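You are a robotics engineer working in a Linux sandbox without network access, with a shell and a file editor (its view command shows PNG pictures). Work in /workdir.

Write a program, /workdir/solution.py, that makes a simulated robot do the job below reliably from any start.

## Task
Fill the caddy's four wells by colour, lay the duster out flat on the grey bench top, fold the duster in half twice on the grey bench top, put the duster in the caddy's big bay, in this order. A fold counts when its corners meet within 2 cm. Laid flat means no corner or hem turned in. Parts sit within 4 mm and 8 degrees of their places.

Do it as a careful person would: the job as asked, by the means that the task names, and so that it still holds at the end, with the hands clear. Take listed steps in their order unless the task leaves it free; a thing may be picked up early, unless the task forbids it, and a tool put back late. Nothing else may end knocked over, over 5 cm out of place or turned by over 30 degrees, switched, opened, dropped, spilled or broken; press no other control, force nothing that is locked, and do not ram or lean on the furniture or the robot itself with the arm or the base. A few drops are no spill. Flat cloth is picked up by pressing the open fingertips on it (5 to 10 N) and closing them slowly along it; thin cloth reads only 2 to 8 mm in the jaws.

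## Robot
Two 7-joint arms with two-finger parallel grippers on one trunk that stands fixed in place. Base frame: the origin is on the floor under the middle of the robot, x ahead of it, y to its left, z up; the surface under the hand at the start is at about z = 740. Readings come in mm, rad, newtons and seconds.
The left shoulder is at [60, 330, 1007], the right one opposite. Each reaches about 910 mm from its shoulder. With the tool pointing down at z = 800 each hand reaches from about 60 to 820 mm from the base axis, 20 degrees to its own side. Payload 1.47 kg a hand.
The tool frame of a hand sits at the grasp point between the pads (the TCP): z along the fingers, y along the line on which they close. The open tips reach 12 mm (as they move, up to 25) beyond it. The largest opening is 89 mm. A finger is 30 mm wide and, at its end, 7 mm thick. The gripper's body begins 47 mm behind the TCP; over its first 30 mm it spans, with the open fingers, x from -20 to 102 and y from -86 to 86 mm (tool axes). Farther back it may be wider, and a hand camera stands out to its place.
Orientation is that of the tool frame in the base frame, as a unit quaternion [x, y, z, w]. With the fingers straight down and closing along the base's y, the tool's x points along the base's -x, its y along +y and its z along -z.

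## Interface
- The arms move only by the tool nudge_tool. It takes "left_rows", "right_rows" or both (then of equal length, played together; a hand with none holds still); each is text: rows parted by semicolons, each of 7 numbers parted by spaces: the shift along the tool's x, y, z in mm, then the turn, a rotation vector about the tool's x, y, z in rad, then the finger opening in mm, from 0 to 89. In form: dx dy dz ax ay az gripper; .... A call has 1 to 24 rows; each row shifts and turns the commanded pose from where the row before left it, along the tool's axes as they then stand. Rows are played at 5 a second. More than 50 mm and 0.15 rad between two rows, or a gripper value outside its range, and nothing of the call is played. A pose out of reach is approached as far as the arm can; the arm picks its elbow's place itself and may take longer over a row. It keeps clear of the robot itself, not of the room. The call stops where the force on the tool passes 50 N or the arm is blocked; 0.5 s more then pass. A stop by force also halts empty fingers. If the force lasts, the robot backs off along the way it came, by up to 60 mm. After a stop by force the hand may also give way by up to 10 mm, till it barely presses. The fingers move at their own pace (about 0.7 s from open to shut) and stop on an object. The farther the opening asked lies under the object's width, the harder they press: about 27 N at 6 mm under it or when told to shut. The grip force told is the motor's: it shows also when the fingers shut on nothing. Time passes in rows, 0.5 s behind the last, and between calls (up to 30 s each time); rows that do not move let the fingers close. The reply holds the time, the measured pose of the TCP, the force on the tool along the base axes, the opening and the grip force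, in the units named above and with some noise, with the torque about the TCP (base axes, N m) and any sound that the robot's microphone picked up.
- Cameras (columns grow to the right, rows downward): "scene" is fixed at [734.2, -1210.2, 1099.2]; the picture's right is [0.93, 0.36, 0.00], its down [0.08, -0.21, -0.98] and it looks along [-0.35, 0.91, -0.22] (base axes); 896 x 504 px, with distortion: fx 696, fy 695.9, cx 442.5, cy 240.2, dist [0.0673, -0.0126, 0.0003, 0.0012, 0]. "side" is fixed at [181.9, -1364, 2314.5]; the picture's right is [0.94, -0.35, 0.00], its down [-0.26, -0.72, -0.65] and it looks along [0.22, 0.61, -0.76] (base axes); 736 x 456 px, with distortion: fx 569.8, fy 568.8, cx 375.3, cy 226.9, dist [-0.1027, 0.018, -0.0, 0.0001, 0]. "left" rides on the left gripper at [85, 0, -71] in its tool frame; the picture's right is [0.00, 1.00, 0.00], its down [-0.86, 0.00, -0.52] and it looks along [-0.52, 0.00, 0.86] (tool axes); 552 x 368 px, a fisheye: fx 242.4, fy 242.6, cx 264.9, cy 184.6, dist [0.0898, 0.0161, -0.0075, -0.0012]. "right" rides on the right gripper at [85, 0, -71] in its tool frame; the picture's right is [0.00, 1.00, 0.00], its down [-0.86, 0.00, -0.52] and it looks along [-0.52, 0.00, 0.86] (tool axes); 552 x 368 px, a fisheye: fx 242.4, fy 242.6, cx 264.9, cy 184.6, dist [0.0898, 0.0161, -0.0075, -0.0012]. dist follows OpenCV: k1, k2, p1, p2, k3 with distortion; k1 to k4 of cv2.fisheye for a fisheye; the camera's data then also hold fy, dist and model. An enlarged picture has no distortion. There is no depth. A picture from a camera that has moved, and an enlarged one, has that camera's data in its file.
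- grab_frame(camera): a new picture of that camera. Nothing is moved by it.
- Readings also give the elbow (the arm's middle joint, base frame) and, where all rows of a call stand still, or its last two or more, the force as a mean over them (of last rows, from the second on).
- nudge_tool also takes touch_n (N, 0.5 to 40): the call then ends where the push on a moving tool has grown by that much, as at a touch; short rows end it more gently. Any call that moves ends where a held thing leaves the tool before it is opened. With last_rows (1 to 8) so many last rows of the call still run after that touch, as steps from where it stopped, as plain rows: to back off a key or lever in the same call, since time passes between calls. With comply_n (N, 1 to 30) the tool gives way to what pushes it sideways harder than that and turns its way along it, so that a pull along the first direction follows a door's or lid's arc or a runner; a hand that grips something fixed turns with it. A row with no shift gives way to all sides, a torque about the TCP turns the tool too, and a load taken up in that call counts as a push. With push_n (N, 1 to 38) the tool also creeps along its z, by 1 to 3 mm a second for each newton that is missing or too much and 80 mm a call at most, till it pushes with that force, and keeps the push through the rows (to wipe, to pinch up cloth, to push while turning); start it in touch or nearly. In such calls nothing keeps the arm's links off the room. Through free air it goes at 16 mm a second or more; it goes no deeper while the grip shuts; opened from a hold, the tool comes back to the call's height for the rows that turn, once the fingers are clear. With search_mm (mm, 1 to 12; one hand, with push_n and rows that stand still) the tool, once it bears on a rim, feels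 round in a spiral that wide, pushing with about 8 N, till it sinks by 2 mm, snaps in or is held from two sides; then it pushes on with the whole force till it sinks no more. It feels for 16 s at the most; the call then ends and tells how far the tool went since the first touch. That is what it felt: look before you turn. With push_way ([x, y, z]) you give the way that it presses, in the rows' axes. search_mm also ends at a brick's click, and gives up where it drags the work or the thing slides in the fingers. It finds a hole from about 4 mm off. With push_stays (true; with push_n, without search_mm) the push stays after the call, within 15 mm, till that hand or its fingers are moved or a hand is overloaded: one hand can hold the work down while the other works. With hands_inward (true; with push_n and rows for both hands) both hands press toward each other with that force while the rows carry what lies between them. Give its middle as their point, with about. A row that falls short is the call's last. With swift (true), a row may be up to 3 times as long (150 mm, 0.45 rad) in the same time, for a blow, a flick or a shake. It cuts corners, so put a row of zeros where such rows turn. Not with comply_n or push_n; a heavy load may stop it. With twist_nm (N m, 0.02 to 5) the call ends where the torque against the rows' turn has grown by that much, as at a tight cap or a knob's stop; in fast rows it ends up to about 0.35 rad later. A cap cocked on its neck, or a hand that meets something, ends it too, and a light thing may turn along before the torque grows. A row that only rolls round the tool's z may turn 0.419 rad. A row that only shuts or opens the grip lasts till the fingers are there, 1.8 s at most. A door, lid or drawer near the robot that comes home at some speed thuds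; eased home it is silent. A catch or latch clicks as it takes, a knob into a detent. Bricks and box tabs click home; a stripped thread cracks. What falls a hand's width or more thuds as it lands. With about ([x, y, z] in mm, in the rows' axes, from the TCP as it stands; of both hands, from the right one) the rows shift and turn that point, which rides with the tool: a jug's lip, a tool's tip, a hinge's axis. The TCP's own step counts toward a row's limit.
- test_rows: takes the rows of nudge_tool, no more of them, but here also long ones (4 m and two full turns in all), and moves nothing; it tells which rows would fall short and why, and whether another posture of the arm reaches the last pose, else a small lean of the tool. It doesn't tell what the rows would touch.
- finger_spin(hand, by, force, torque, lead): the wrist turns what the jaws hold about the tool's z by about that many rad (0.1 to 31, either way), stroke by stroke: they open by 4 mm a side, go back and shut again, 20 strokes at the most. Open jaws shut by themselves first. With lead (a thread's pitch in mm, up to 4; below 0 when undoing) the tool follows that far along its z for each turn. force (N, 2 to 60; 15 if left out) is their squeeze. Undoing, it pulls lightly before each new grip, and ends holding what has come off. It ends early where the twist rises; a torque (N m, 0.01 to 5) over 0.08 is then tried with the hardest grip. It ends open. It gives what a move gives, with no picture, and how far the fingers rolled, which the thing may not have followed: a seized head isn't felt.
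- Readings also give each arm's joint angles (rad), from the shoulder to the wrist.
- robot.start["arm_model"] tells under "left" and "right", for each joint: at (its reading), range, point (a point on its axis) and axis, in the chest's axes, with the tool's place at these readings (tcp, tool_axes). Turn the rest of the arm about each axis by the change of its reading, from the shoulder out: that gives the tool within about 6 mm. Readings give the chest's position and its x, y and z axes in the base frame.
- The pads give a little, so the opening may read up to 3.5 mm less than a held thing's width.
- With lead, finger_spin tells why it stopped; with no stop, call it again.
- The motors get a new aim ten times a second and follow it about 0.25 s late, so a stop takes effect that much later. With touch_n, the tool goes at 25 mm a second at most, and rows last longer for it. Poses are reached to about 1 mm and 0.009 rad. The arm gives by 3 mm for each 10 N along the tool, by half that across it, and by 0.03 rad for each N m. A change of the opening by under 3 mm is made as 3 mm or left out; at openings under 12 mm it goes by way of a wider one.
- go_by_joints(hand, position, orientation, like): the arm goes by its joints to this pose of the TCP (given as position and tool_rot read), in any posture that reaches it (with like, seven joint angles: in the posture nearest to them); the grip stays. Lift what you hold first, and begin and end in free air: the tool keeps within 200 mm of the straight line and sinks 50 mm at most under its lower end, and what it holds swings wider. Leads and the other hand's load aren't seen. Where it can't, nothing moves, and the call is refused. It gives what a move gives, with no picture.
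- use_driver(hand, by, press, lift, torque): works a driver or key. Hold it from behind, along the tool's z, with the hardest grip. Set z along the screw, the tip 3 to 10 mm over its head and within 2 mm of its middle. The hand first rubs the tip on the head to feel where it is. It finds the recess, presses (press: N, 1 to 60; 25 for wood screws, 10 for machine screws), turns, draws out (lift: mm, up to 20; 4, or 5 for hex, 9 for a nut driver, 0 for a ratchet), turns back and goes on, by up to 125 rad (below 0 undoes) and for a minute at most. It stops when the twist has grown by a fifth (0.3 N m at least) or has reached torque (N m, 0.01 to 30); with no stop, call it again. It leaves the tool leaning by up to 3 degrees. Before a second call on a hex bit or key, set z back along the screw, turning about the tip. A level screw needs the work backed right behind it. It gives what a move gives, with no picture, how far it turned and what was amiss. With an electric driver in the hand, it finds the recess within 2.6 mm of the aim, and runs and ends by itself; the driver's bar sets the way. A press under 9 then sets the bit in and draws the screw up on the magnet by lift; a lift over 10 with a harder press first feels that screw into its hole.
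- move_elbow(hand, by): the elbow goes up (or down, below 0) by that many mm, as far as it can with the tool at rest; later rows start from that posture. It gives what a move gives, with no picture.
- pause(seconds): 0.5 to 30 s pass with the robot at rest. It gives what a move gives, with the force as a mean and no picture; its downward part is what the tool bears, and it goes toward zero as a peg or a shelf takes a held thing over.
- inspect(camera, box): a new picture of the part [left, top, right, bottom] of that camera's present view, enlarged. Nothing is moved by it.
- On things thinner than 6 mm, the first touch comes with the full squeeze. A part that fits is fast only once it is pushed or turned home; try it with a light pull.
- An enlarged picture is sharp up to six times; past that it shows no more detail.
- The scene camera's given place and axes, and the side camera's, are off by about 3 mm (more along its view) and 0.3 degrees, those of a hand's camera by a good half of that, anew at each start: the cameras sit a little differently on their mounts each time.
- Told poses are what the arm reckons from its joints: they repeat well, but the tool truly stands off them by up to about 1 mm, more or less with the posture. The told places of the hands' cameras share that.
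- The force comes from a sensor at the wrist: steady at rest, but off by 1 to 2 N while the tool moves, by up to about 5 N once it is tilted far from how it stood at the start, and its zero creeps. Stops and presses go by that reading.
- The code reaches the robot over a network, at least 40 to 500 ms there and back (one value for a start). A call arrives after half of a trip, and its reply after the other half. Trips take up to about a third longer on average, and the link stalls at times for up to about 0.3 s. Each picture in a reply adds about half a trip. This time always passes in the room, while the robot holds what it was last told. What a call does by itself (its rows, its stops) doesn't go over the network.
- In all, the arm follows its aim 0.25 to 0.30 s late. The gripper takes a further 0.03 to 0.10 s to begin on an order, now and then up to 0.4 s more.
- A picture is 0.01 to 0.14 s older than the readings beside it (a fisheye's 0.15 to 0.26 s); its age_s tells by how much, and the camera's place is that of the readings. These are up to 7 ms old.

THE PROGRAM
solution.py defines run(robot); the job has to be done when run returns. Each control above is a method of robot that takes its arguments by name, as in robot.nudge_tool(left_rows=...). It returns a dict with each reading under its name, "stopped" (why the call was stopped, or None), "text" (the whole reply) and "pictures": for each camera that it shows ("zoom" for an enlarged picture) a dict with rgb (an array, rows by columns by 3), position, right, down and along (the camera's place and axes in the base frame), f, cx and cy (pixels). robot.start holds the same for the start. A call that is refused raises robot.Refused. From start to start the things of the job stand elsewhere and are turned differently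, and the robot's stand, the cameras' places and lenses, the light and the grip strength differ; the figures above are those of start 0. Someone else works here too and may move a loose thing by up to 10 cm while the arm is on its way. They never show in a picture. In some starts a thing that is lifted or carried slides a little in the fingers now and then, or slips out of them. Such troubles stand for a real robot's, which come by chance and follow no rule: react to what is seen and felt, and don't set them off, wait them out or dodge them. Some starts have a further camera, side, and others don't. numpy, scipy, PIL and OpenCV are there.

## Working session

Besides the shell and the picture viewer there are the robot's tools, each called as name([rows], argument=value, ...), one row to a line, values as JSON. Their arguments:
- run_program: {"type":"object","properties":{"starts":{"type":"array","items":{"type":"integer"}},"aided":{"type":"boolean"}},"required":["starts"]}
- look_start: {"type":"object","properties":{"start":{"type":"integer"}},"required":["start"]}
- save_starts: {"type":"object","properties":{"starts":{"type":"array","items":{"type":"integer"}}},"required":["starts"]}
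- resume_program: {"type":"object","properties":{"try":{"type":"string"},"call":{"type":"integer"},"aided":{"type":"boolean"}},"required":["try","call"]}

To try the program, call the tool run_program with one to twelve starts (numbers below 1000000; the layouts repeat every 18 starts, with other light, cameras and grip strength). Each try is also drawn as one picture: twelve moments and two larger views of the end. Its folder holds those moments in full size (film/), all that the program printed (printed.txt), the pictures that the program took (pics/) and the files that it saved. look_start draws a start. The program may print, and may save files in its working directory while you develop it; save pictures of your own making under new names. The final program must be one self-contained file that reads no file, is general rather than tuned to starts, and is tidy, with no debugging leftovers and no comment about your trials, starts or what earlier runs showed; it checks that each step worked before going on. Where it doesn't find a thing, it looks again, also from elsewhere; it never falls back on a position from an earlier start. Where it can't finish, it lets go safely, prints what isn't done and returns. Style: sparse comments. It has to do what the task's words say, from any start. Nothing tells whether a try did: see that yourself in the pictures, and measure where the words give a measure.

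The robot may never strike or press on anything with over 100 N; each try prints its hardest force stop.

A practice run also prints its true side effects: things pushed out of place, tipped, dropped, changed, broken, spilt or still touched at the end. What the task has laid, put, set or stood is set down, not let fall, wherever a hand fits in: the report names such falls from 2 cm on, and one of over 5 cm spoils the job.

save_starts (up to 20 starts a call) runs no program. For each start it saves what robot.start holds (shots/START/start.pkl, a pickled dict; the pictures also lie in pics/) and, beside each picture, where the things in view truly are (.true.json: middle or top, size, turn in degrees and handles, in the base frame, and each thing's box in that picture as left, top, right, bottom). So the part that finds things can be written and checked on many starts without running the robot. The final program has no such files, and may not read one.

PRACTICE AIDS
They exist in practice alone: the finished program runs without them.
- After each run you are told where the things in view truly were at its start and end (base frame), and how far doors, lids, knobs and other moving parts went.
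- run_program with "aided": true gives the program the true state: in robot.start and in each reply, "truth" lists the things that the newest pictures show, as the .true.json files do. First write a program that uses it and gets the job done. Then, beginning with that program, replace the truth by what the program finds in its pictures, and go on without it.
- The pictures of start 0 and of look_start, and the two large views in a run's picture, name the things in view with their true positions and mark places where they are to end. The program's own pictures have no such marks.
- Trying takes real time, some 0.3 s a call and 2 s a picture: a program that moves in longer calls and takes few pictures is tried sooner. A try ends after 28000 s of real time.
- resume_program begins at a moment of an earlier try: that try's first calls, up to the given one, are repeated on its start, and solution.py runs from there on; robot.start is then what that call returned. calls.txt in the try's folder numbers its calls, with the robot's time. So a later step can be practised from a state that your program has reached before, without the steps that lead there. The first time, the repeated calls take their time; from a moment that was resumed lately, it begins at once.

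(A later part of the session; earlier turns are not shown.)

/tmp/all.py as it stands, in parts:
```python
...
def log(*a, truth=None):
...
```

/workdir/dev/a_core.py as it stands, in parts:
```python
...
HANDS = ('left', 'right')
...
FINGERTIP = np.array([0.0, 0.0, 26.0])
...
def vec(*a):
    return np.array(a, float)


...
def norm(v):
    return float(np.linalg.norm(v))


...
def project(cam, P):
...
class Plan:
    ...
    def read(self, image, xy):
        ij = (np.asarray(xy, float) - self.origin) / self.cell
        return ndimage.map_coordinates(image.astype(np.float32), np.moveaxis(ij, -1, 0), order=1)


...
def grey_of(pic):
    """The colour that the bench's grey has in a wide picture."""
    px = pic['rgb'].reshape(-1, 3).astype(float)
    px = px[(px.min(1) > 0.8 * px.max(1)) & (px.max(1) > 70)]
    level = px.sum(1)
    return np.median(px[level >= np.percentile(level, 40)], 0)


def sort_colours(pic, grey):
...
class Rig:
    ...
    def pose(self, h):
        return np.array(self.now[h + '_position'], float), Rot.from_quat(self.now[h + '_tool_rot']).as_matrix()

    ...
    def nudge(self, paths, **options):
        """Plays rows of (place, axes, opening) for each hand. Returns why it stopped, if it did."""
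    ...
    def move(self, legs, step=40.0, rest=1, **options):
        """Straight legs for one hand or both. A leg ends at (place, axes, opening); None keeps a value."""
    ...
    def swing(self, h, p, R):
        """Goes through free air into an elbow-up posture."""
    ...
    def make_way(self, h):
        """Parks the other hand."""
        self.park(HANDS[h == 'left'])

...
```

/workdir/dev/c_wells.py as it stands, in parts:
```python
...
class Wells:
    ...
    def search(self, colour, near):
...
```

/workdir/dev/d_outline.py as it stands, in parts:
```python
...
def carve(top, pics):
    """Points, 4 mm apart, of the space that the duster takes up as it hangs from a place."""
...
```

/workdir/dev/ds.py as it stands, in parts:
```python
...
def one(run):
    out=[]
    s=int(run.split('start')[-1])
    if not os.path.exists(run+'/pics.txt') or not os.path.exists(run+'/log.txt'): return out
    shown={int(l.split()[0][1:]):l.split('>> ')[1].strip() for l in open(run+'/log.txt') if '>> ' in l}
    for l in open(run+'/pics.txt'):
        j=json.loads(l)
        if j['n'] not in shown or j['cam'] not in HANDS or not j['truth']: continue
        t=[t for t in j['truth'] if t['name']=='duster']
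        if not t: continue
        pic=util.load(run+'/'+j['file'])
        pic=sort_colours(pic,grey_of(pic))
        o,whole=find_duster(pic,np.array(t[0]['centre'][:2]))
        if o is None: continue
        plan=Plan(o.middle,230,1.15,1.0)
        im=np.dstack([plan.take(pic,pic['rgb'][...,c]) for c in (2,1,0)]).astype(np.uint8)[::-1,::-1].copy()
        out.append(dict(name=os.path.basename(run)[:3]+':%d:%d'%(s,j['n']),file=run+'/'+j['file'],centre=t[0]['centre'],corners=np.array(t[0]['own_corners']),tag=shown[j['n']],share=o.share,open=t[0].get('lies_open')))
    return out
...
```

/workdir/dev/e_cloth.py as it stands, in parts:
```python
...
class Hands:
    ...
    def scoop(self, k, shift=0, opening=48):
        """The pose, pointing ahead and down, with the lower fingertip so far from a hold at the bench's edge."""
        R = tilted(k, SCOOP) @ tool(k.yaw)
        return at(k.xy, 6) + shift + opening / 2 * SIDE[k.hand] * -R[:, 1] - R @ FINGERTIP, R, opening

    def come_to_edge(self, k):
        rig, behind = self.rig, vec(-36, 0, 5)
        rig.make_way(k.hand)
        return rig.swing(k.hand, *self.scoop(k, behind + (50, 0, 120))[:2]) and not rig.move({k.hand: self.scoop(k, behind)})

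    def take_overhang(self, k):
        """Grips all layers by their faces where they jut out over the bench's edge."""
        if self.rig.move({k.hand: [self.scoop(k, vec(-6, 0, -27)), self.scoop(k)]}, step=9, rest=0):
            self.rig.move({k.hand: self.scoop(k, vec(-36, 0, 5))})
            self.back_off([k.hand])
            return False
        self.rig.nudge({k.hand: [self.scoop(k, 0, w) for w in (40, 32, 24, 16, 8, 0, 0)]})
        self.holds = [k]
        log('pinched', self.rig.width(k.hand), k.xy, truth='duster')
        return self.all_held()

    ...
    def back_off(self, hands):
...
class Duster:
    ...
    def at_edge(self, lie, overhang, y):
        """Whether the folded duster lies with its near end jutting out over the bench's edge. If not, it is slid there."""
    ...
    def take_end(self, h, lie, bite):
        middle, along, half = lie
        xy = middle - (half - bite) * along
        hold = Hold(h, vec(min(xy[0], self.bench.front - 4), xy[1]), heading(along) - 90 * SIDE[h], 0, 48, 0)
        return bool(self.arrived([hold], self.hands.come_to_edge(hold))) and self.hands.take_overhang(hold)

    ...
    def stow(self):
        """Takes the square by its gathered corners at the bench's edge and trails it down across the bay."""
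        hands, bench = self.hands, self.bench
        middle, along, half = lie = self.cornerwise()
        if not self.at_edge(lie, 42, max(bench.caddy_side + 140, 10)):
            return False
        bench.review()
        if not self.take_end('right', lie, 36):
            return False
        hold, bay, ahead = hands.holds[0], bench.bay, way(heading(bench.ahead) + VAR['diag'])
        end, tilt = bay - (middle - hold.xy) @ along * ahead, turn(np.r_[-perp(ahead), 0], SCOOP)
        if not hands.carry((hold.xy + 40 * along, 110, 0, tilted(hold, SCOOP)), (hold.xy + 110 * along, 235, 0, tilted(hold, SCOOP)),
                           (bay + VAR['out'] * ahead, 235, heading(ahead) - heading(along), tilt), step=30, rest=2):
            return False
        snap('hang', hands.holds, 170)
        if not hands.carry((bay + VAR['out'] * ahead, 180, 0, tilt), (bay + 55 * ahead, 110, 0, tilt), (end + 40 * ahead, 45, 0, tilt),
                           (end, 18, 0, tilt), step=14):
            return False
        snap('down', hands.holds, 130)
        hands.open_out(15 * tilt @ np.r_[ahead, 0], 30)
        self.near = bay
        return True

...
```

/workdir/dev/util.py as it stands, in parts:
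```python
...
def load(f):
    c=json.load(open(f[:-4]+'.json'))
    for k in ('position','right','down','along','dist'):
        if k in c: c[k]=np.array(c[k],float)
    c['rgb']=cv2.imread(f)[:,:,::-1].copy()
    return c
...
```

View /workdir/v/a.png

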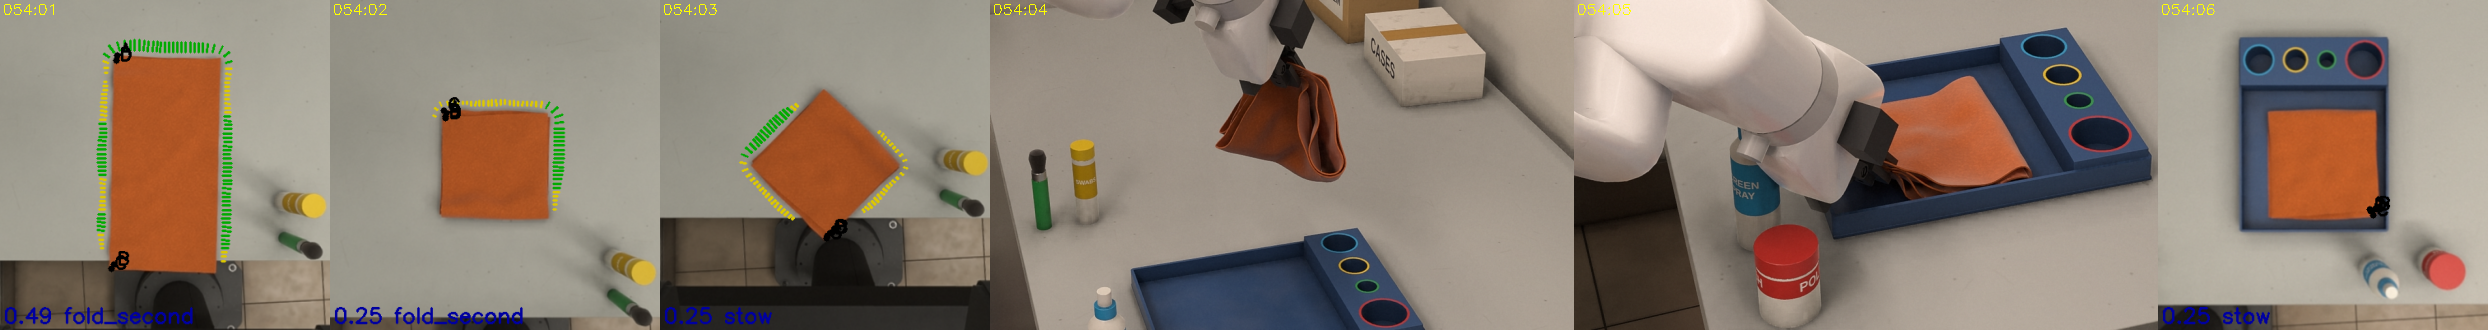

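```bash
cd /workdir/dev; python3 - <<'E'
s=open('e_cloth.py').read()
i=s.index('    def come_to_edge'); j=s.index('        self.rig.nudge({k.hand: [self.scoop(k, 0, w)')
s=s[:i]+'''    def come_to_edge(self, k):
        rig, behind = self.rig, vec(-58, 0, 10)
        rig.make_way(k.hand)
        return rig.swing(k.hand, *self.scoop(k, behind + (70, 0, 120))[:2]) and not rig.move({k.hand: self.scoop(k, behind)})

    def take_overhang(self, k):
        """Grips all layers by their faces where they jut out over the bench's edge."""
        way_in = [self.scoop(k, vec(*shift)) for shift in ((-46, 0, -18), (-6, 0, -28), (0, 0, 0))]
        if self.rig.move({k.hand: way_in}, step=10, rest=0):
            self.back_off([k.hand])
            return False
'''+s[j:]
s=s.replace("self.at_edge(lie, 42, max","self.at_edge(lie, 40, max").replace("self.take_end('right', lie, 36)","self.take_end('right', lie, 35)")
open('e_cloth.py','w').write(s)
E
cd ..; grep -nE '>>|!|failed|pinched|side |straighten|elbow' runs/035_start39/log.txt | sed -n 1,200p | cut -c1-200 | tail -50; ls runs/035_start39/v*.png | wc -l
```

```text
62:[139 207s 538w] pinched (9.20) [  10.6   49.  -182. ] -95 (197.9 336.0 1271.0) | TRUE 566,-13,1381 587,17,1350 620,-20,1112 655,-26,1140 0.11
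64:[147 222s 603w] side 35.6 -5 82.5 260.5 76.4
66:[151 236s 660w] pinched (5.20) [  16.1   35.8 -178. ] -5 (57.1 327.1 1304.9) | TRUE 566,-13,1381 587,17,1350 634,13,1113 670,11,1139 0.11
69:[161 261s 763w] >> unfurl
71:[164 277s 808w] pinched (6.40)
74:[176 300s 892w] pinched (0.00) [  15.8   93.6 -319.1] 80 (212.2 -278.0 1258.0) | TRUE 620,-43,1272 601,-41,1281 598,53,1055 626,55,1055 0.12
77:[188 327s 984w] pinched (1.60) [   9.    85.5 -298.2] 80 (198.1 -284.9 1267.0) | TRUE 624,-40,1271 604,-41,1281 592,34,1053 593,65,1058 0.13
78:[190 335s 1019w] carry failed None (5.20 0.00)
79:[194 343s 1034w] >> unfurl
81:[197 357s 1082w] pinched (7.20)
84:[209 380s 1187w] pinched (2.00) [  60.1  -32.3 -167.2] 80 (186.9 -322.0 1275.9) | TRUE 643,-56,1161 670,-32,1215 575,-6,1307 572,-25,1360 0.1
86:[218 396s 1247w] side 121.9 -5 154.8 324.8 32.6
88:[222 404s 1274w] pinched (2.00) [ -49.2   39.9 -170. ] -5 (9.00 361.9 1299.0) | TRUE 559,-12,1352 620,88,1122 607,-14,1009 565,5,1138 0.11
91:[227 417s 1322w]    ! move_elbow left hand out of reach, approached as far as the arm can: row 1
92:[227 418s 1322w] elbow left [-109.   115.   251.9] [-125.9   38.   266.8]
93:[233 430s 1360w] >> unfurl
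95:[236 448s 1402w] pinched (8.00)
98:[248 470s 1488w] pinched (0.00) [  46.3  118.1 -366.7] 80 (254.0 -261.0 1221.8) | TRUE 595,-59,1122 599,-4,1344 591,15,1070 631,90,995 0.15
101:[260 493s 1569w] pinched (0.00) [  65.5  144.8 -373.7] 80 (270.0 -245.0 1198.9) | TRUE 571,-62,1124 599,-4,1344 591,-6,1072 632,121,992 0.19
102:[268 511s 1635w] straighten right (-0.40 -1.03 0.52 2.36 0.46 1.42 -0.03) (0.55 -0.81 0.01 2.38 -0.16 1.30 0.58)
103:[270 513s 1639w] >> unfurl
105:[274 532s 1692w] pinched (6.40)
106:[279 541s 1756w]    ! go_by_joints heard: thud, thud, thud, thud
109:[286 558s 1795w] pinched (2.00) [   3.1  -33.8 -262.6] 80 (157.8 -321.9 1288.0) | TRUE 643,7,1126 604,26,1314 608,-25,1163 594,-18,1066 0.11
111:[295 574s 1843w] side 120.0 -5 126.6 312.6 31.9
113:[299 583s 1862w] pinched (0.00) [ -65.8   53.3 -186. ] -5 (-7.10 371.9 1294.0) | TRUE 547,-16,1161 620,75,1025 601,9,1105 584,14,1332 0.18
115:[307 596s 1893w] side 120.0 -5 126.6 312.6 28.2
117:[311 605s 1914w] pinched (2.40) [ -51.5   52.1 -186. ] -5 (1.10 361.0 1296.9) | TRUE 541,-20,1165 630,82,1026 591,17,1101 584,14,1332 0.16
120:[317 620s 1959w] elbow left [-114.2  115.9  248.8] [-128.2   51.   264. ]
121:[323 635s 1999w] >> hem 1.02
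124:[327 646s 2022w] pinched (7.60 2.40)
127:[336 669s 2088w] >> hem 1.00
130:[340 682s 2114w] pinched (5.60 4.40)
133:[350 708s 2192w]   side -87.6 0.51 True 4.01
134:[350 708s 2192w]   side 3.70 0.10 True 3.91
135:[350 708s 2192w]   side 92.5 1.99 True 3.70
136:[350 708s 2192w]   side -173.0 3.01 True 2.59
137:[350 708s 2192w] >> hem 4.01
140:[354 719s 2215w] pinched (0.00 2.40)
141:[359 728s 2229w] >> hem 1.68
144:[363 741s 2250w] pinched (0.00 5.60)
145:[368 753s 2266w] >> hem 1.12
148:[372 765s 2287w] pinched (4.00 2.40)
151:[381 788s 2345w]   side -97.4 0 False 3.79
152:[381 788s 2345w]   side 0.57 0.09 True 3.69
153:[381 788s 2345w]   side 87.1 1.96 True 3.89
154:[381 788s 2345w]   side -177.8 3.00 True 2.52
155:[381 788s 2345w] >> hem 3.89
158:[385 800s 2370w] pinched (0.00 2.40)
159:[390 812s 2388w] >> out of time
44
```

```bash
cd /workdir; cat dev/rows.py; tail -12 runs/035_start46/log.txt | cut -c1-220; grep -E '!' runs/035_start48/log.txt | cut -c1-250
```

```text
import sys,glob,cv2,numpy as np,os,re
# rows.py cell maxcols pattern-exclude run dirs...   (jaw readings of the pinch that followed are written in)
cell,cols,ex=int(sys.argv[1]),int(sys.argv[2]),sys.argv[3]
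rows=[]
for r in sys.argv[4:]:
    L=open(r+'/log.txt').read().split('\n'); info={}; cur=None
    for l in L:
        if '] >> ' in l: cur=int(l.split()[0][1:]); info[cur]=[l.split('>> ')[1],'']
        elif cur and '] pinched' in l: info[cur][1]+=' '.join('%.1f'%float(v) for v in re.search(r'\((.*?)\)',l)[1].split())+' '
        elif cur and 'carry failed' in l: info[cur][1]+='X'
    fs=sorted(glob.glob(r+'/v*.png'),key=lambda f:int(os.path.basename(f)[1:].split('_')[0]))
    num=lambda f:int(re.split('[_.]',os.path.basename(f))[1])
    fs=[f for f in fs if not re.search(ex,os.path.basename(f)+' '+info.get(num(f),[''])[0])]
    for k in range(0,len(fs),cols):
        c=np.zeros((cell,cols*cell,3),np.uint8)
        for j,f in enumerate(fs[k:k+cols]):
            a=cv2.imread(f); s=cell/max(a.shape[:2]); a=cv2.resize(a,None,fx=s,fy=s,interpolation=cv2.INTER_AREA)[:cell,:cell]
            cv2.putText(a,r.split('start')[-1]+':%d'%num(f),(2,12),0,0.42,(0,255,255),1)
            cv2.putText(a,info.get(num(f),['',''])[1],(cell-66,12),0,0.42,(0,0,255),1)
            c[:a.shape[0],j*cell:j*cell+a.shape[1]]=a
        rows.append(c)
cv2.imwrite('/workdir/v/a.png',np.vstack(rows))
[245 455s 1315w] pinched (0.00) [  -6.1   52.5 -334.2] 80 (195.9 -296.0 1268.8) | TRUE 572,13,1000 590,53,1059 627,-37,1308 558,5,1176 0.13
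[253 472s 1365w] tip [579.7  41.5 999.6] | TRUE 573,-5,1000 590,50,1059 626,-37,1308 561,4,1175 0.14
[256 476s 1380w] reach | TRUE 576,3,998 592,50,1059 626,-37,1308 561,1,1175 0.14
[257 479s 1387w] pinched (0.80) [ -13.1   48.9 -317.4] 80 (184.0 -304.0 1276.1) | TRUE 567,-1,999 588,56,1059 626,-37,1308 553,1,1176 0.12
[266 496s 1452w] tip [ 570.    52.  1043.5] | TRUE 551,-29,1378 546,-12,1184 570,49,1029 604,-31,1165 0.12
[266 496s 1452w] side 51.9 -95 74.5 296.5 60.8
[269 500s 1468w] reach | TRUE 551,-29,1378 547,-12,1184 571,50,1029 604,-31,1165 0.12
[270 503s 1481w] pinched (2.40) [ -20.9   45.7 -222. ] -95 (171.9 333.9 1282.9) | TRUE 551,-29,1378 541,-12,1184 584,21,1029 625,-30,1166 0.09
[273 514s 1526w] taut 96.7 308.5 True 2.40 0.80
[274 514s 1527w] hang2 | TRUE 554,-114,1162 544,12,958 569,261,1010 563,143,1036 0.11
[280 529s 1586w] straighten left (-0.32 -0.19 0.80 1.86 -0.01 1.13 0.49) (0.57 -0.13 -0.01 1.86 -0.18 1.15 0.61)
[292 540s 1606w] gave up the duster was not found
[128 226s 605w]    ! move_elbow left hand out of reach, approached as far as the arm can: row 1
[270 597s 1759w]    ! nudge_tool the left forearm leant on something, up to 27 N / stopped in row 8 (left hand): the arm was blocked; the commanded pose is now the measured one
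[271 600s 1761w]    ! nudge_tool the left forearm leant on something, up to 12 N
[273 602s 1764w]    ! nudge_tool the left forearm leant on something, up to 44 N / hardest press of base, trunk or arm so far: 43 N / stopped in row 2 (left hand): the arm was blocked (forearm on something outside); the commanded pose is now the meas
[274 604s 1767w]    ! nudge_tool hardest press of base, trunk or arm so far: 43 N
[290 656s 1926w]    ! nudge_tool hardest press of base, trunk or arm so far: 43 N / stopped in row 21 (right hand): the force on the tool passed its limit at 52 N (the readings are from after the stop) (hand on the other arm); the commanded pose is n
[388 894s 2703w]    ! move_elbow left hand out of reach, approached as far as the arm can: row 1 / hardest press of base, trunk or arm so far: 43 N
```

```bash
cd /workdir; sed -n 100,108p runs/035_start39/log.txt | cut -c1-220; sed -n 274,282p runs/035_start39/calls.txt; ls runs/035_start39/film; python3 - <<'E'
import cv2,glob,numpy as np
fs=sorted(glob.glob('/workdir/runs/035_start39/v*_27*.png'))+sorted(glob.glob('/workdir/runs/035_start39/v*_28*.png'))
print(fs)
fs+= [f for f in sorted(glob.glob('/workdir/runs/035_start39/film/*')) if 440<int(f.split('_')[-1][:-5])<640]
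ims=[cv2.imread(f) for f in fs]; ims=[cv2.resize(a,None,fx=330/a.shape[0],fy=330/a.shape[0]) for a in ims]
r=[np.hstack(ims[:3]),np.hstack(ims[3:])]
W=max(a.shape[1] for a in r); cv2.imwrite('/workdir/v/a.png',np.vstack([np.pad(a,((0,0),(0,W-a.shape[1]),(0,0))) for a in r]))
E
sed -n '/\[26[0-9] /,/\[29[3-9] /p' runs/035_start48/log.txt | cut -c1-330; ls runs/035_start46/pics | tail -14
```

```text
[259 491s 1563w] reach | TRUE 573,-59,1123 599,-4,1344 593,5,1070 630,112,988 0.19
[260 493s 1569w] pinched (0.00) [  65.5  144.8 -373.7] 80 (270.0 -245.0 1198.9) | TRUE 571,-62,1124 599,-4,1344 591,-6,1072 632,121,992 0.19
[268 511s 1635w] straighten right (-0.40 -1.03 0.52 2.36 0.46 1.42 -0.03) (0.55 -0.81 0.01 2.38 -0.16 1.30 0.58)
[270 513s 1639w] >> unfurl
[273 522s 1653w] touch left [ 433.7 -169.5] -61.3 0 0.30
[274 532s 1692w] pinched (6.40)
[279 541s 1756w]    ! go_by_joints heard: thud, thud, thud, thud
[282 548s 1766w] tip [ 579.1  -42.7 1067.4] | TRUE 640,13,1126 604,26,1315 610,-21,1162 571,-43,1061 0.12
[285 552s 1779w] reach | TRUE 639,14,1126 604,26,1315 613,-21,1163 572,-29,1060 0.12
274 531.5 s nudge_tool
275 535.1 s nudge_tool
276 538.0 s nudge_tool
277 540.8 s go_by_joints
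278 540.8 s grab_frame
279 545.9 s go_by_joints
280 545.9 s grab_frame
281 548.1 s go_by_joints
282 548.2 s grab_frame
00_0s.png
01_38s.png
02_61s.png
03_97s.png
04_142s.png
05_179s.png
06_254s.png
07_315s.png
08_447s.png
09_625s.png
10_699s.png
11_812s.png
['/workdir/runs/035_start39/v27_270.png', '/workdir/runs/035_start39/v28_282_air.png', '/workdir/runs/035_start39/v29_285_reach.png']
[260 571s 1648w] touch left [510.5  89.6] -0.29 0 -2.10
[261 582s 1692w] pinched (6.50)
[262 582s 1695w] drawn 54 49.5 -4.00 | TRUE 594,206,741 588,201,741 575,-42,743 588,-36,741 0.41
[264 586s 1716w] hang | TRUE 581,278,777 573,271,782 559,226,758 565,226,767 0.08
[269 597s 1757w] >> fold_second
[269 597s 1757w] size 157.5 158.2 0.91 (5 8 12 21 22 23) | TRUE 590,121,742 583,118,741 573,137,741 579,116,742 0.26
[270 597s 1759w]    ! nudge_tool the left forearm leant on something, up to 27 N / stopped in row 8 (left hand): the arm was blocked; the commanded pose is now the measured one
[271 600s 1761w]    ! nudge_tool the left forearm leant on something, up to 12 N
[272 602s 1763w] standing ((blue [ 0.8 -0.7] 0.65) (red [ 1.2 -0.5] 0.88) (green [1.1 1.5] 0.65) (yellow [-1.5 -0.3] 0.91))
[273 602s 1764w]    ! nudge_tool the left forearm leant on something, up to 44 N / hardest press of base, trunk or arm so far: 43 N / stopped in row 2 (left hand): the arm was blocked (forearm on something outside); the commanded pose is now the measured one
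[274 604s 1767w]    ! nudge_tool hardest press of base, trunk or arm so far: 43 N
[275 608s 1769w] astray 913.5
[276 611s 1775w] touch right [509.2  60.1] 90.4 0 -5.00
[277 624s 1828w] pinched (6.80)
[280 631s 1857w] hang | TRUE 512,-316,770 502,-321,770 483,-302,766 497,-325,746 0.11
[284 650s 1915w] straighten left (0.61 -0.90 -0.58 2.42 -0.52 1.24 0.25) (-0.24 -0.71 -0.00 2.45 0.08 1.10 -0.27)
[286 652s 1918w] >> stow
[286 652s 1918w] size 148.4 154.5 0.92 (6 21 26 30 34 40) | TRUE 574,-314,745 557,-327,745 536,-300,745 551,-326,745 0.24
[286 652s 1918w] in bay 1.49 [17.3 -1.6]
[288 654s 1921w] >> unfurl
[290 656s 1926w]    ! nudge_tool hardest press of base, trunk or arm so far: 43 N / stopped in row 21 (right hand): the force on the tool passed its limit at 52 N (the readings are from after the stop) (hand on the other arm); the commanded pose is now the measured one
[292 665s 1932w] >> unfurl
[295 675s 1944w] touch left [ 528.5 -330.5] -55.3 24 4.55
318_zoom.json
318_zoom.png
327_zoom.json
327_zoom.png
329_zoom.json
329_zoom.png
331_zoom.json
331_zoom.png
333_zoom.json
333_zoom.png
335_zoom.json
335_zoom.png
337_zoom.json
337_zoom.png
```

View /workdir/v/a.png

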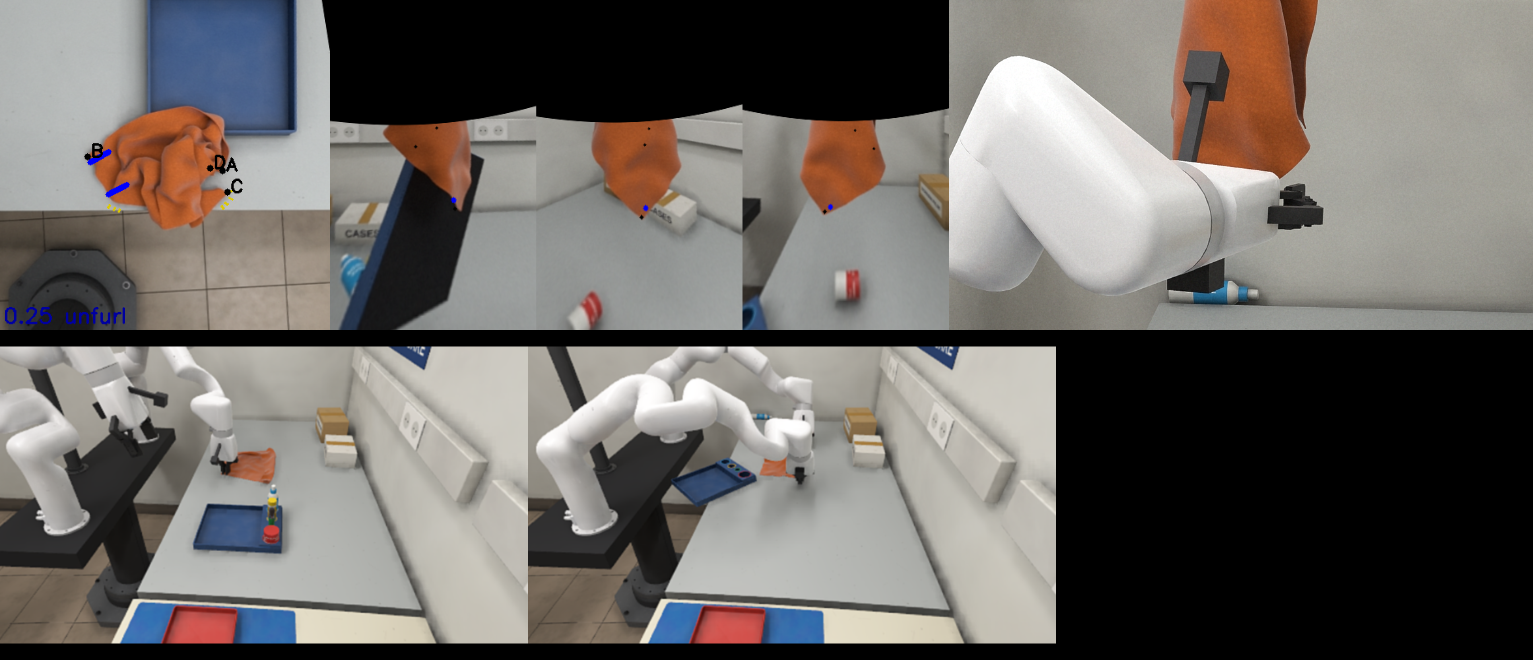

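```bash
cd /workdir; python3 - <<'E'
import cv2,glob,numpy as np
fs=[f for f in sorted(glob.glob('/workdir/runs/035_start39/v*.png')) if 240<int(f.split('/')[-1].split('_')[1].split('.')[0])<265]
fs2=['/workdir/runs/035_start46/pics/%d_zoom.png'%n for n in (318,327,329,337)]
def row(fs):
    ims=[cv2.imread(f) for f in fs]; return np.hstack([cv2.resize(a,None,fx=330/a.shape[0],fy=330/a.shape[0]) for a in ims])
r=[row(fs),row(fs2)]
W=max(a.shape[1] for a in r); cv2.imwrite('/workdir/v/a.png',np.vstack([np.pad(a,((0,0),(0,W-a.shape[1]),(0,0))) for a in r]))
E
sed -n 258,268p runs/035_start39/calls.txt
```

```text
258 491.1 s nudge_tool
259 491.1 s inspect
260 492.8 s nudge_tool
261 494.5 s nudge_tool
262 496.5 s nudge_tool
263 501.9 s nudge_tool
264 503.0 s nudge_tool
265 504.4 s nudge_tool
266 508.2 s nudge_tool
267 508.2 s inspect
268 510.9 s nudge_tool
```

View /workdir/v/a.png

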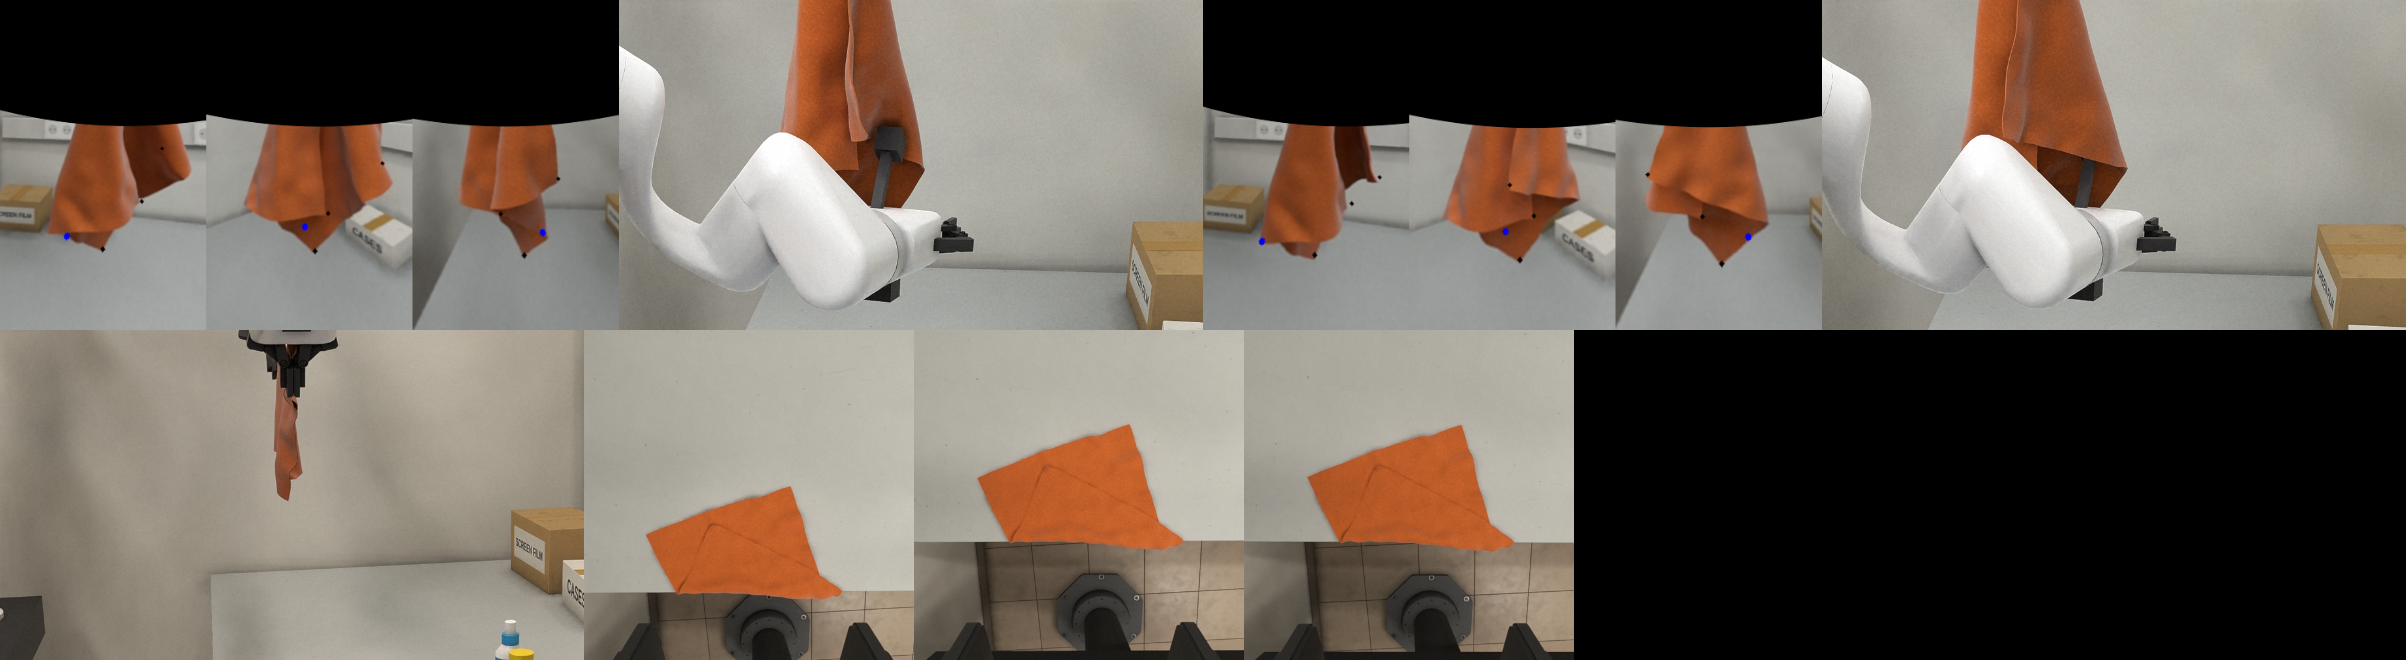

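```bash
cd /workdir; cat dev/side.py; head -c 700 runs/035_start39/pics.txt; echo; cat > dev/t18.py <<'E'
import glob,json,re,pickle,sys,os
import PIL.Image
for f in 'a_core b_see d_outline'.split(): exec(open('/workdir/dev/%s.py'%f).read())
cases=[]
for r in sorted(glob.glob('/workdir/runs/03[0-5]_start*'))+sorted(glob.glob('/workdir/runs/02[6-9]_start*')):
    if not os.path.exists(r+'/pics.txt'): continue
    P=[json.loads(l) for l in open(r+'/pics.txt')]
    L=open(r+'/log.txt').read().split('\n')
    for i,l in enumerate(L):
        if '] tip [' in l:
            n=int(l.split()[0][1:]); ps=[p for p in P if p['n']<=n and p['cam'] in HANDS][-3:]
            if len({p['cam'] for p in ps})>1: continue
            nxt=[m for m in L[i+1:i+6] if 'pinched' in m or '] tip' in m][:1]
            w=float(re.search(r'\((.*?)\)',nxt[0])[1]) if nxt and 'pinched' in nxt[0] else -1
            tip=np.array(re.search(r'tip \[(.*?)\]',l)[1].split(),float)
            C=np.array([c.split(',') for c in l.split('TRUE ')[1].split()[:4]],float)
            pics=[]
            for p in ps:
                pic=json.load(open(r+'/'+p['file'].replace('.png','.json'))); pic={k:np.array(v) if isinstance(v,list) else v for k,v in pic.items()}
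                pic['rgb']=np.array(PIL.Image.open(r+'/'+p['file']))[...,:3]; pics.append(pic)
            first=sorted(glob.glob(r+'/pics/*_%s.png'%ps[0]['cam']))[0]
            other=HANDS[ps[0]['cam']=='left']; now=ps[0]['now']
            top=np.array(now[other+'_position'])+Rot.from_quat(now[other+'_tool_rot']).as_matrix()@FINGERTIP
            cases.append(dict(run=r.split('/')[-1],n=n,h=ps[0]['cam'],tip=tip,C=C,w=w,pics=pics,top=top,grey=grey_of(dict(rgb=np.array(PIL.Image.open(first))[...,:3]))))
pickle.dump(cases,open('/workdir/dev/air.pkl','wb'))
for h in HANDS:
    cs=[c for c in cases if c['h']==h]; e=np.array([norm(c['tip']-c['C'][c['C'][:,2].argmin()]) for c in cs]); w=np.array([c['w'] for c in cs])
    print(h,len(cs),'err pct',np.percentile(e,[25,50,75,90]).round(),'empty',(w<0.55).mean().round(2),'thin',((w>0.55)&(w<3.6)).mean().round(2))
    if h=='right': print(sorted((round(a),b) for a,b in zip(e,w)))
E
python3 dev/t18.py
```

```text
import re,sys,glob,numpy as np
for d in sorted(glob.glob('/workdir/runs/%s_start*'%sys.argv[1]),key=lambda s:int(s.split('start')[-1])):
    L=open(d+'/log.txt').read().split('\n')
    for i,l in enumerate(L):
        m=re.match(r'\[(\d+).*pinched \((\S+)\) \[(.*?)\] (-\d+) .*TRUE (.*) \S+$',l)
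        if not m: continue
        C=np.array([[int(v) for v in c.split(',')] for c in m[5].split()])
        side=[x for x in L[max(0,i-3):i] if '] side' in x][-1].split('side')[1]
        taut=[x.split('taut')[1].split()[1] for x in L[i:i+6] if '] taut' in x and int(x[1:].split()[0])<int(m[1])+5]
        rel=np.array(m[3].split(),float); top=C[C[:,2].argmax()]
        y=[x for x in L[:i] if 'tip' in x]
        C=C[np.argsort(-C[:,2])]
        h=[x for x in L[i:i+8] if 'hang2' in x and int(x[1:].split()[0])<int(m[1])+6]
        hs=''
        if h:
            H=np.array([[int(v) for v in c.split(',')] for c in h[0].split('TRUE')[1].split()[:4]]); H=H[np.argsort(-H[:,2])]; hs=' '.join('%d,%d'%(c[1],c[2]) for c in H)
        print(d.split('start')[-1],m[1],'w',m[2],m[4],'|',side,'| z',C[1:,2]-1340,'grip z',rel[2],taut,hs)
{"n": 4, "file": "pics/005_right.png", "cam": "right", "truth": [{"name": "screen spray", "centre": [540.0, -475.0, 800.0], "size": [34.0, 34.0, 120.0], "yaw": -111.0, "tilt": 0, "foot_top_z": [740.0, 860.0]}, {"name": "swab tube", "centre": [541.0, -168.0, 789.0], "size": [27.0, 27.0, 98.0], "yaw": 96.0, "tilt": 0, "foot_top_z": [740.0, 838.0]}, {"name": "dust brush", "centre": [439.0, -160.0, 790.0], "size": [20.0, 20.0, 100.0], "yaw": -111.0, "tilt": 0, "foot_top_z": [740.0, 840.0]}, {"name": "polish jar", "centre": [446.0, -286.0, 768.0], "size": [45.0, 45.0, 57.0], "yaw": -95.0, "tilt": 0, "foot_top_z": [740.0, 797.0]}, {"name": "duster", "centre": [620.0, 327.0, 763.0], "corners": [[66
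left 111 err pct [14. 20. 40. 79.] empty 0.15 thin 0.6
right 87 err pct [12. 18. 34. 63.] empty 0.06 thin 0.92
[(6, np.float64(2.3)), (7, np.float64(1.9)), (7, np.float64(2.0)), (7, np.float64(2.0)), (7, np.float64(3.6)), (8, np.float64(1.5)), (8, np.float64(1.5)), (8, np.float64(2.4)), (9, np.float64(1.5)), (9, np.float64(1.6)), (9, np.float64(2.1)), (9, np.float64(2.1)), (9, np.float64(3.2)), (10, np.float64(1.5)), (10, np.float64(2.0)), (10, np.float64(2.6)), (10, np.float64(3.0)), (11, np.float64(1.5)), (11, np.float64(1.9)), (11, np.float64(2.0)), (12, np.float64(1.9)), (12, np.float64(1.9)), (12, np.float64(2.0)), (12, np.float64(2.1)), (12, np.float64(2.4)), (12, np.float64(2.9)), (13, np.float64(2.0)), (13, np.float64(2.1)), (13, np.float64(2.4)), (13, np.float64(2.4)), (13, np.float64(2.7)), (14, np.float64(3.2)), (15, np.float64(1.6)), (15, np.float64(1.9)), (15, np.float64(2.5)), (15, np.float64(2.8)), (16, np.float64(1.5)), (17, np.float64(1.5)), (17, np.float64(1.9)), (17, np.float64(1.9)), (17, np.float64(2.0)), (17, np.float64(2.2)), (17, np.float64(2.7)), (18, np.float64(1.5)), (18, np.float64(1.6)), (18, np.float64(2.0)), (18, np.float64(2.0)), (18, np.float64(2.2)), (18, np.float64(2.5)), (19, np.float64(2.2)), (19, np.float64(2.4)), (21, np.float64(1.6)), (22, np.float64(1.6)), (23, np.float64(2.0)), (25, np.float64(1.2)), (26, np.float64(2.0)), (26, np.float64(2.0)), (27, np.float64(2.5)), (28, np.float64(2.0)), (29, np.float64(10.8)), (30, np.float64(1.7)), (30, np.float64(2.2)), (32, np.float64(3.2)), (33, np.float64(2.3)), (34, np.float64(1.5)), (34, np.float64(1.9)), (34, np.float64(2.4)), (37, np.float64(1.1)), (39, np.float64(1.2)), (42, np.float64(0.0)), (46, np.float64(1.2)), (47, np.float64(0.8)), (51, np.float64(2.4)), (52, np.float64(2.2)),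 (55, np.float64(1.6)), (56, np.float64(1.2)), (59, np.float64(1.9)), (63, np.float64(2.0)), (64, np.float64(0.0)), (71, np.float64(1.2)), (79, np.float64(0.0)), (79, np.float64(1.2)), (79, np.float64(3.2)), (88, np.float64(0.0)), (99, np.float64(1.6)), (116, np.float64(1.9)), (123, np.float64(0.0))]
```

```bash
cd /workdir; cat > dev/t19.py <<'E'
import pickle,os
for f in 'a_core b_see d_outline'.split(): exec(open('/workdir/dev/%s.py'%f).read())
if not os.path.exists('/workdir/dev/air2.pkl'):
    cases=pickle.load(open('/workdir/dev/air.pkl','rb'))
    for c in cases:
        for p in c['pics']: sort_colours(p,c['grey'])
        s=c['shape']=carve(c['top'],c['pics']); c['fill']={}
        for r in (8,14,22):
            F=[]
            for pic in c['pics']:
                hue, sat, val = pic['hsv']
                cloth = ndimage.binary_fill_holes(ndimage.binary_closing((hue > 0) & (hue < 28) & (sat > 0.36) & (val > 0.14), iterations=2))
                b=cv2.GaussianBlur(cloth.astype(np.float32),(0,0),r*0.6)
                F.append(ndimage.map_coordinates(b,project(pic,s).T[::-1],order=1,cval=1))
            c['fill'][r]=np.array(F)
        del c['pics']
    pickle.dump(cases,open('/workdir/dev/air2.pkl','wb'))
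cases=pickle.load(open('/workdir/dev/air2.pkl','rb'))
def err(c,t):
    C=c['C']; C=C[C[:,2]<C[:,2].min()+35]
    return np.linalg.norm(C-t,axis=1).min()
def rep(name,fn):
    out=name
    for h in HANDS:
        e=np.array([err(c,fn(c)) for c in cases if c['h']==h and len(c['shape'])>200])
        out+='  %s %s >30: %.2f'%(h,np.percentile(e,[25,50,75,90]).round(),(e>30).mean())
    print(out)
rep('old',lambda c:c['shape'][c['shape'][:,2]<c['shape'][:,2].min()+7].mean(0))
for r in (8,14,22):
  for lam in (100,250,500):
    for mu in (0,0.3):
        def fn(c):
            s=c['shape']; sc=s[:,2]+lam*c['fill'][r].mean(0)+mu*np.linalg.norm(s[:,:2]-c['top'][:2],axis=1)
            return s[sc<sc.min()+5].mean(0)
        rep('%d %d %.1f'%(r,lam,mu),fn)
E
python3 dev/t19.py
```

```text
old  left [15. 21. 41. 76.] >30: 0.34  right [12. 17. 33. 61.] >30: 0.29
8 100 0.0  left [10. 14. 29. 86.] >30: 0.24  right [ 7. 10. 17. 38.] >30: 0.15
8 100 0.3  left [10. 16. 31. 50.] >30: 0.27  right [ 7. 10. 17. 30.] >30: 0.10
8 250 0.0  left [ 9. 14. 27. 48.] >30: 0.22  right [ 6. 10. 17. 28.] >30: 0.09
8 250 0.3  left [ 9. 14. 27. 59.] >30: 0.23  right [ 6. 10. 17. 27.] >30: 0.08
8 500 0.0  left [ 9. 15. 30. 59.] >30: 0.26  right [ 6.  9. 17. 32.] >30: 0.13
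8 500 0.3  left [10. 14. 30. 49.] >30: 0.25  right [ 6.  9. 17. 29.] >30: 0.09
14 100 0.0  left [ 9. 13. 27. 69.] >30: 0.22  right [ 7. 10. 15. 36.] >30: 0.14
14 100 0.3  left [ 9. 14. 28. 43.] >30: 0.22  right [ 7. 10. 15. 29.] >30: 0.10
14 250 0.0  left [ 9. 13. 22. 38.] >30: 0.19  right [ 6.  9. 15. 24.] >30: 0.09
14 250 0.3  left [ 9. 13. 24. 40.] >30: 0.21  right [ 6.  9. 15. 23.] >30: 0.07
14 500 0.0  left [ 8. 13. 23. 40.] >30: 0.21  right [ 6.  9. 16. 24.] >30: 0.07
14 500 0.3  left [ 9. 14. 22. 42.] >30: 0.20  right [ 6.  9. 15. 22.] >30: 0.06
22 100 0.0  left [10. 14. 25. 38.] >30: 0.20  right [ 8. 11. 16. 37.] >30: 0.15
22 100 0.3  left [11. 14. 24. 41.] >30: 0.20  right [ 7. 10. 15. 27.] >30: 0.09
22 250 0.0  left [ 9. 13. 22. 36.] >30: 0.17  right [ 6.  9. 15. 27.] >30: 0.09
22 250 0.3  left [ 9. 13. 22. 38.] >30: 0.19  right [ 6. 10. 14. 26.] >30: 0.09
22 500 0.0  left [ 8. 13. 21. 36.] >30: 0.17  right [ 6.  9. 14. 22.] >30: 0.06
22 500 0.3  left [ 9. 13. 21. 36.] >30: 0.17  right [ 6.  9. 14. 22.] >30: 0.06
```

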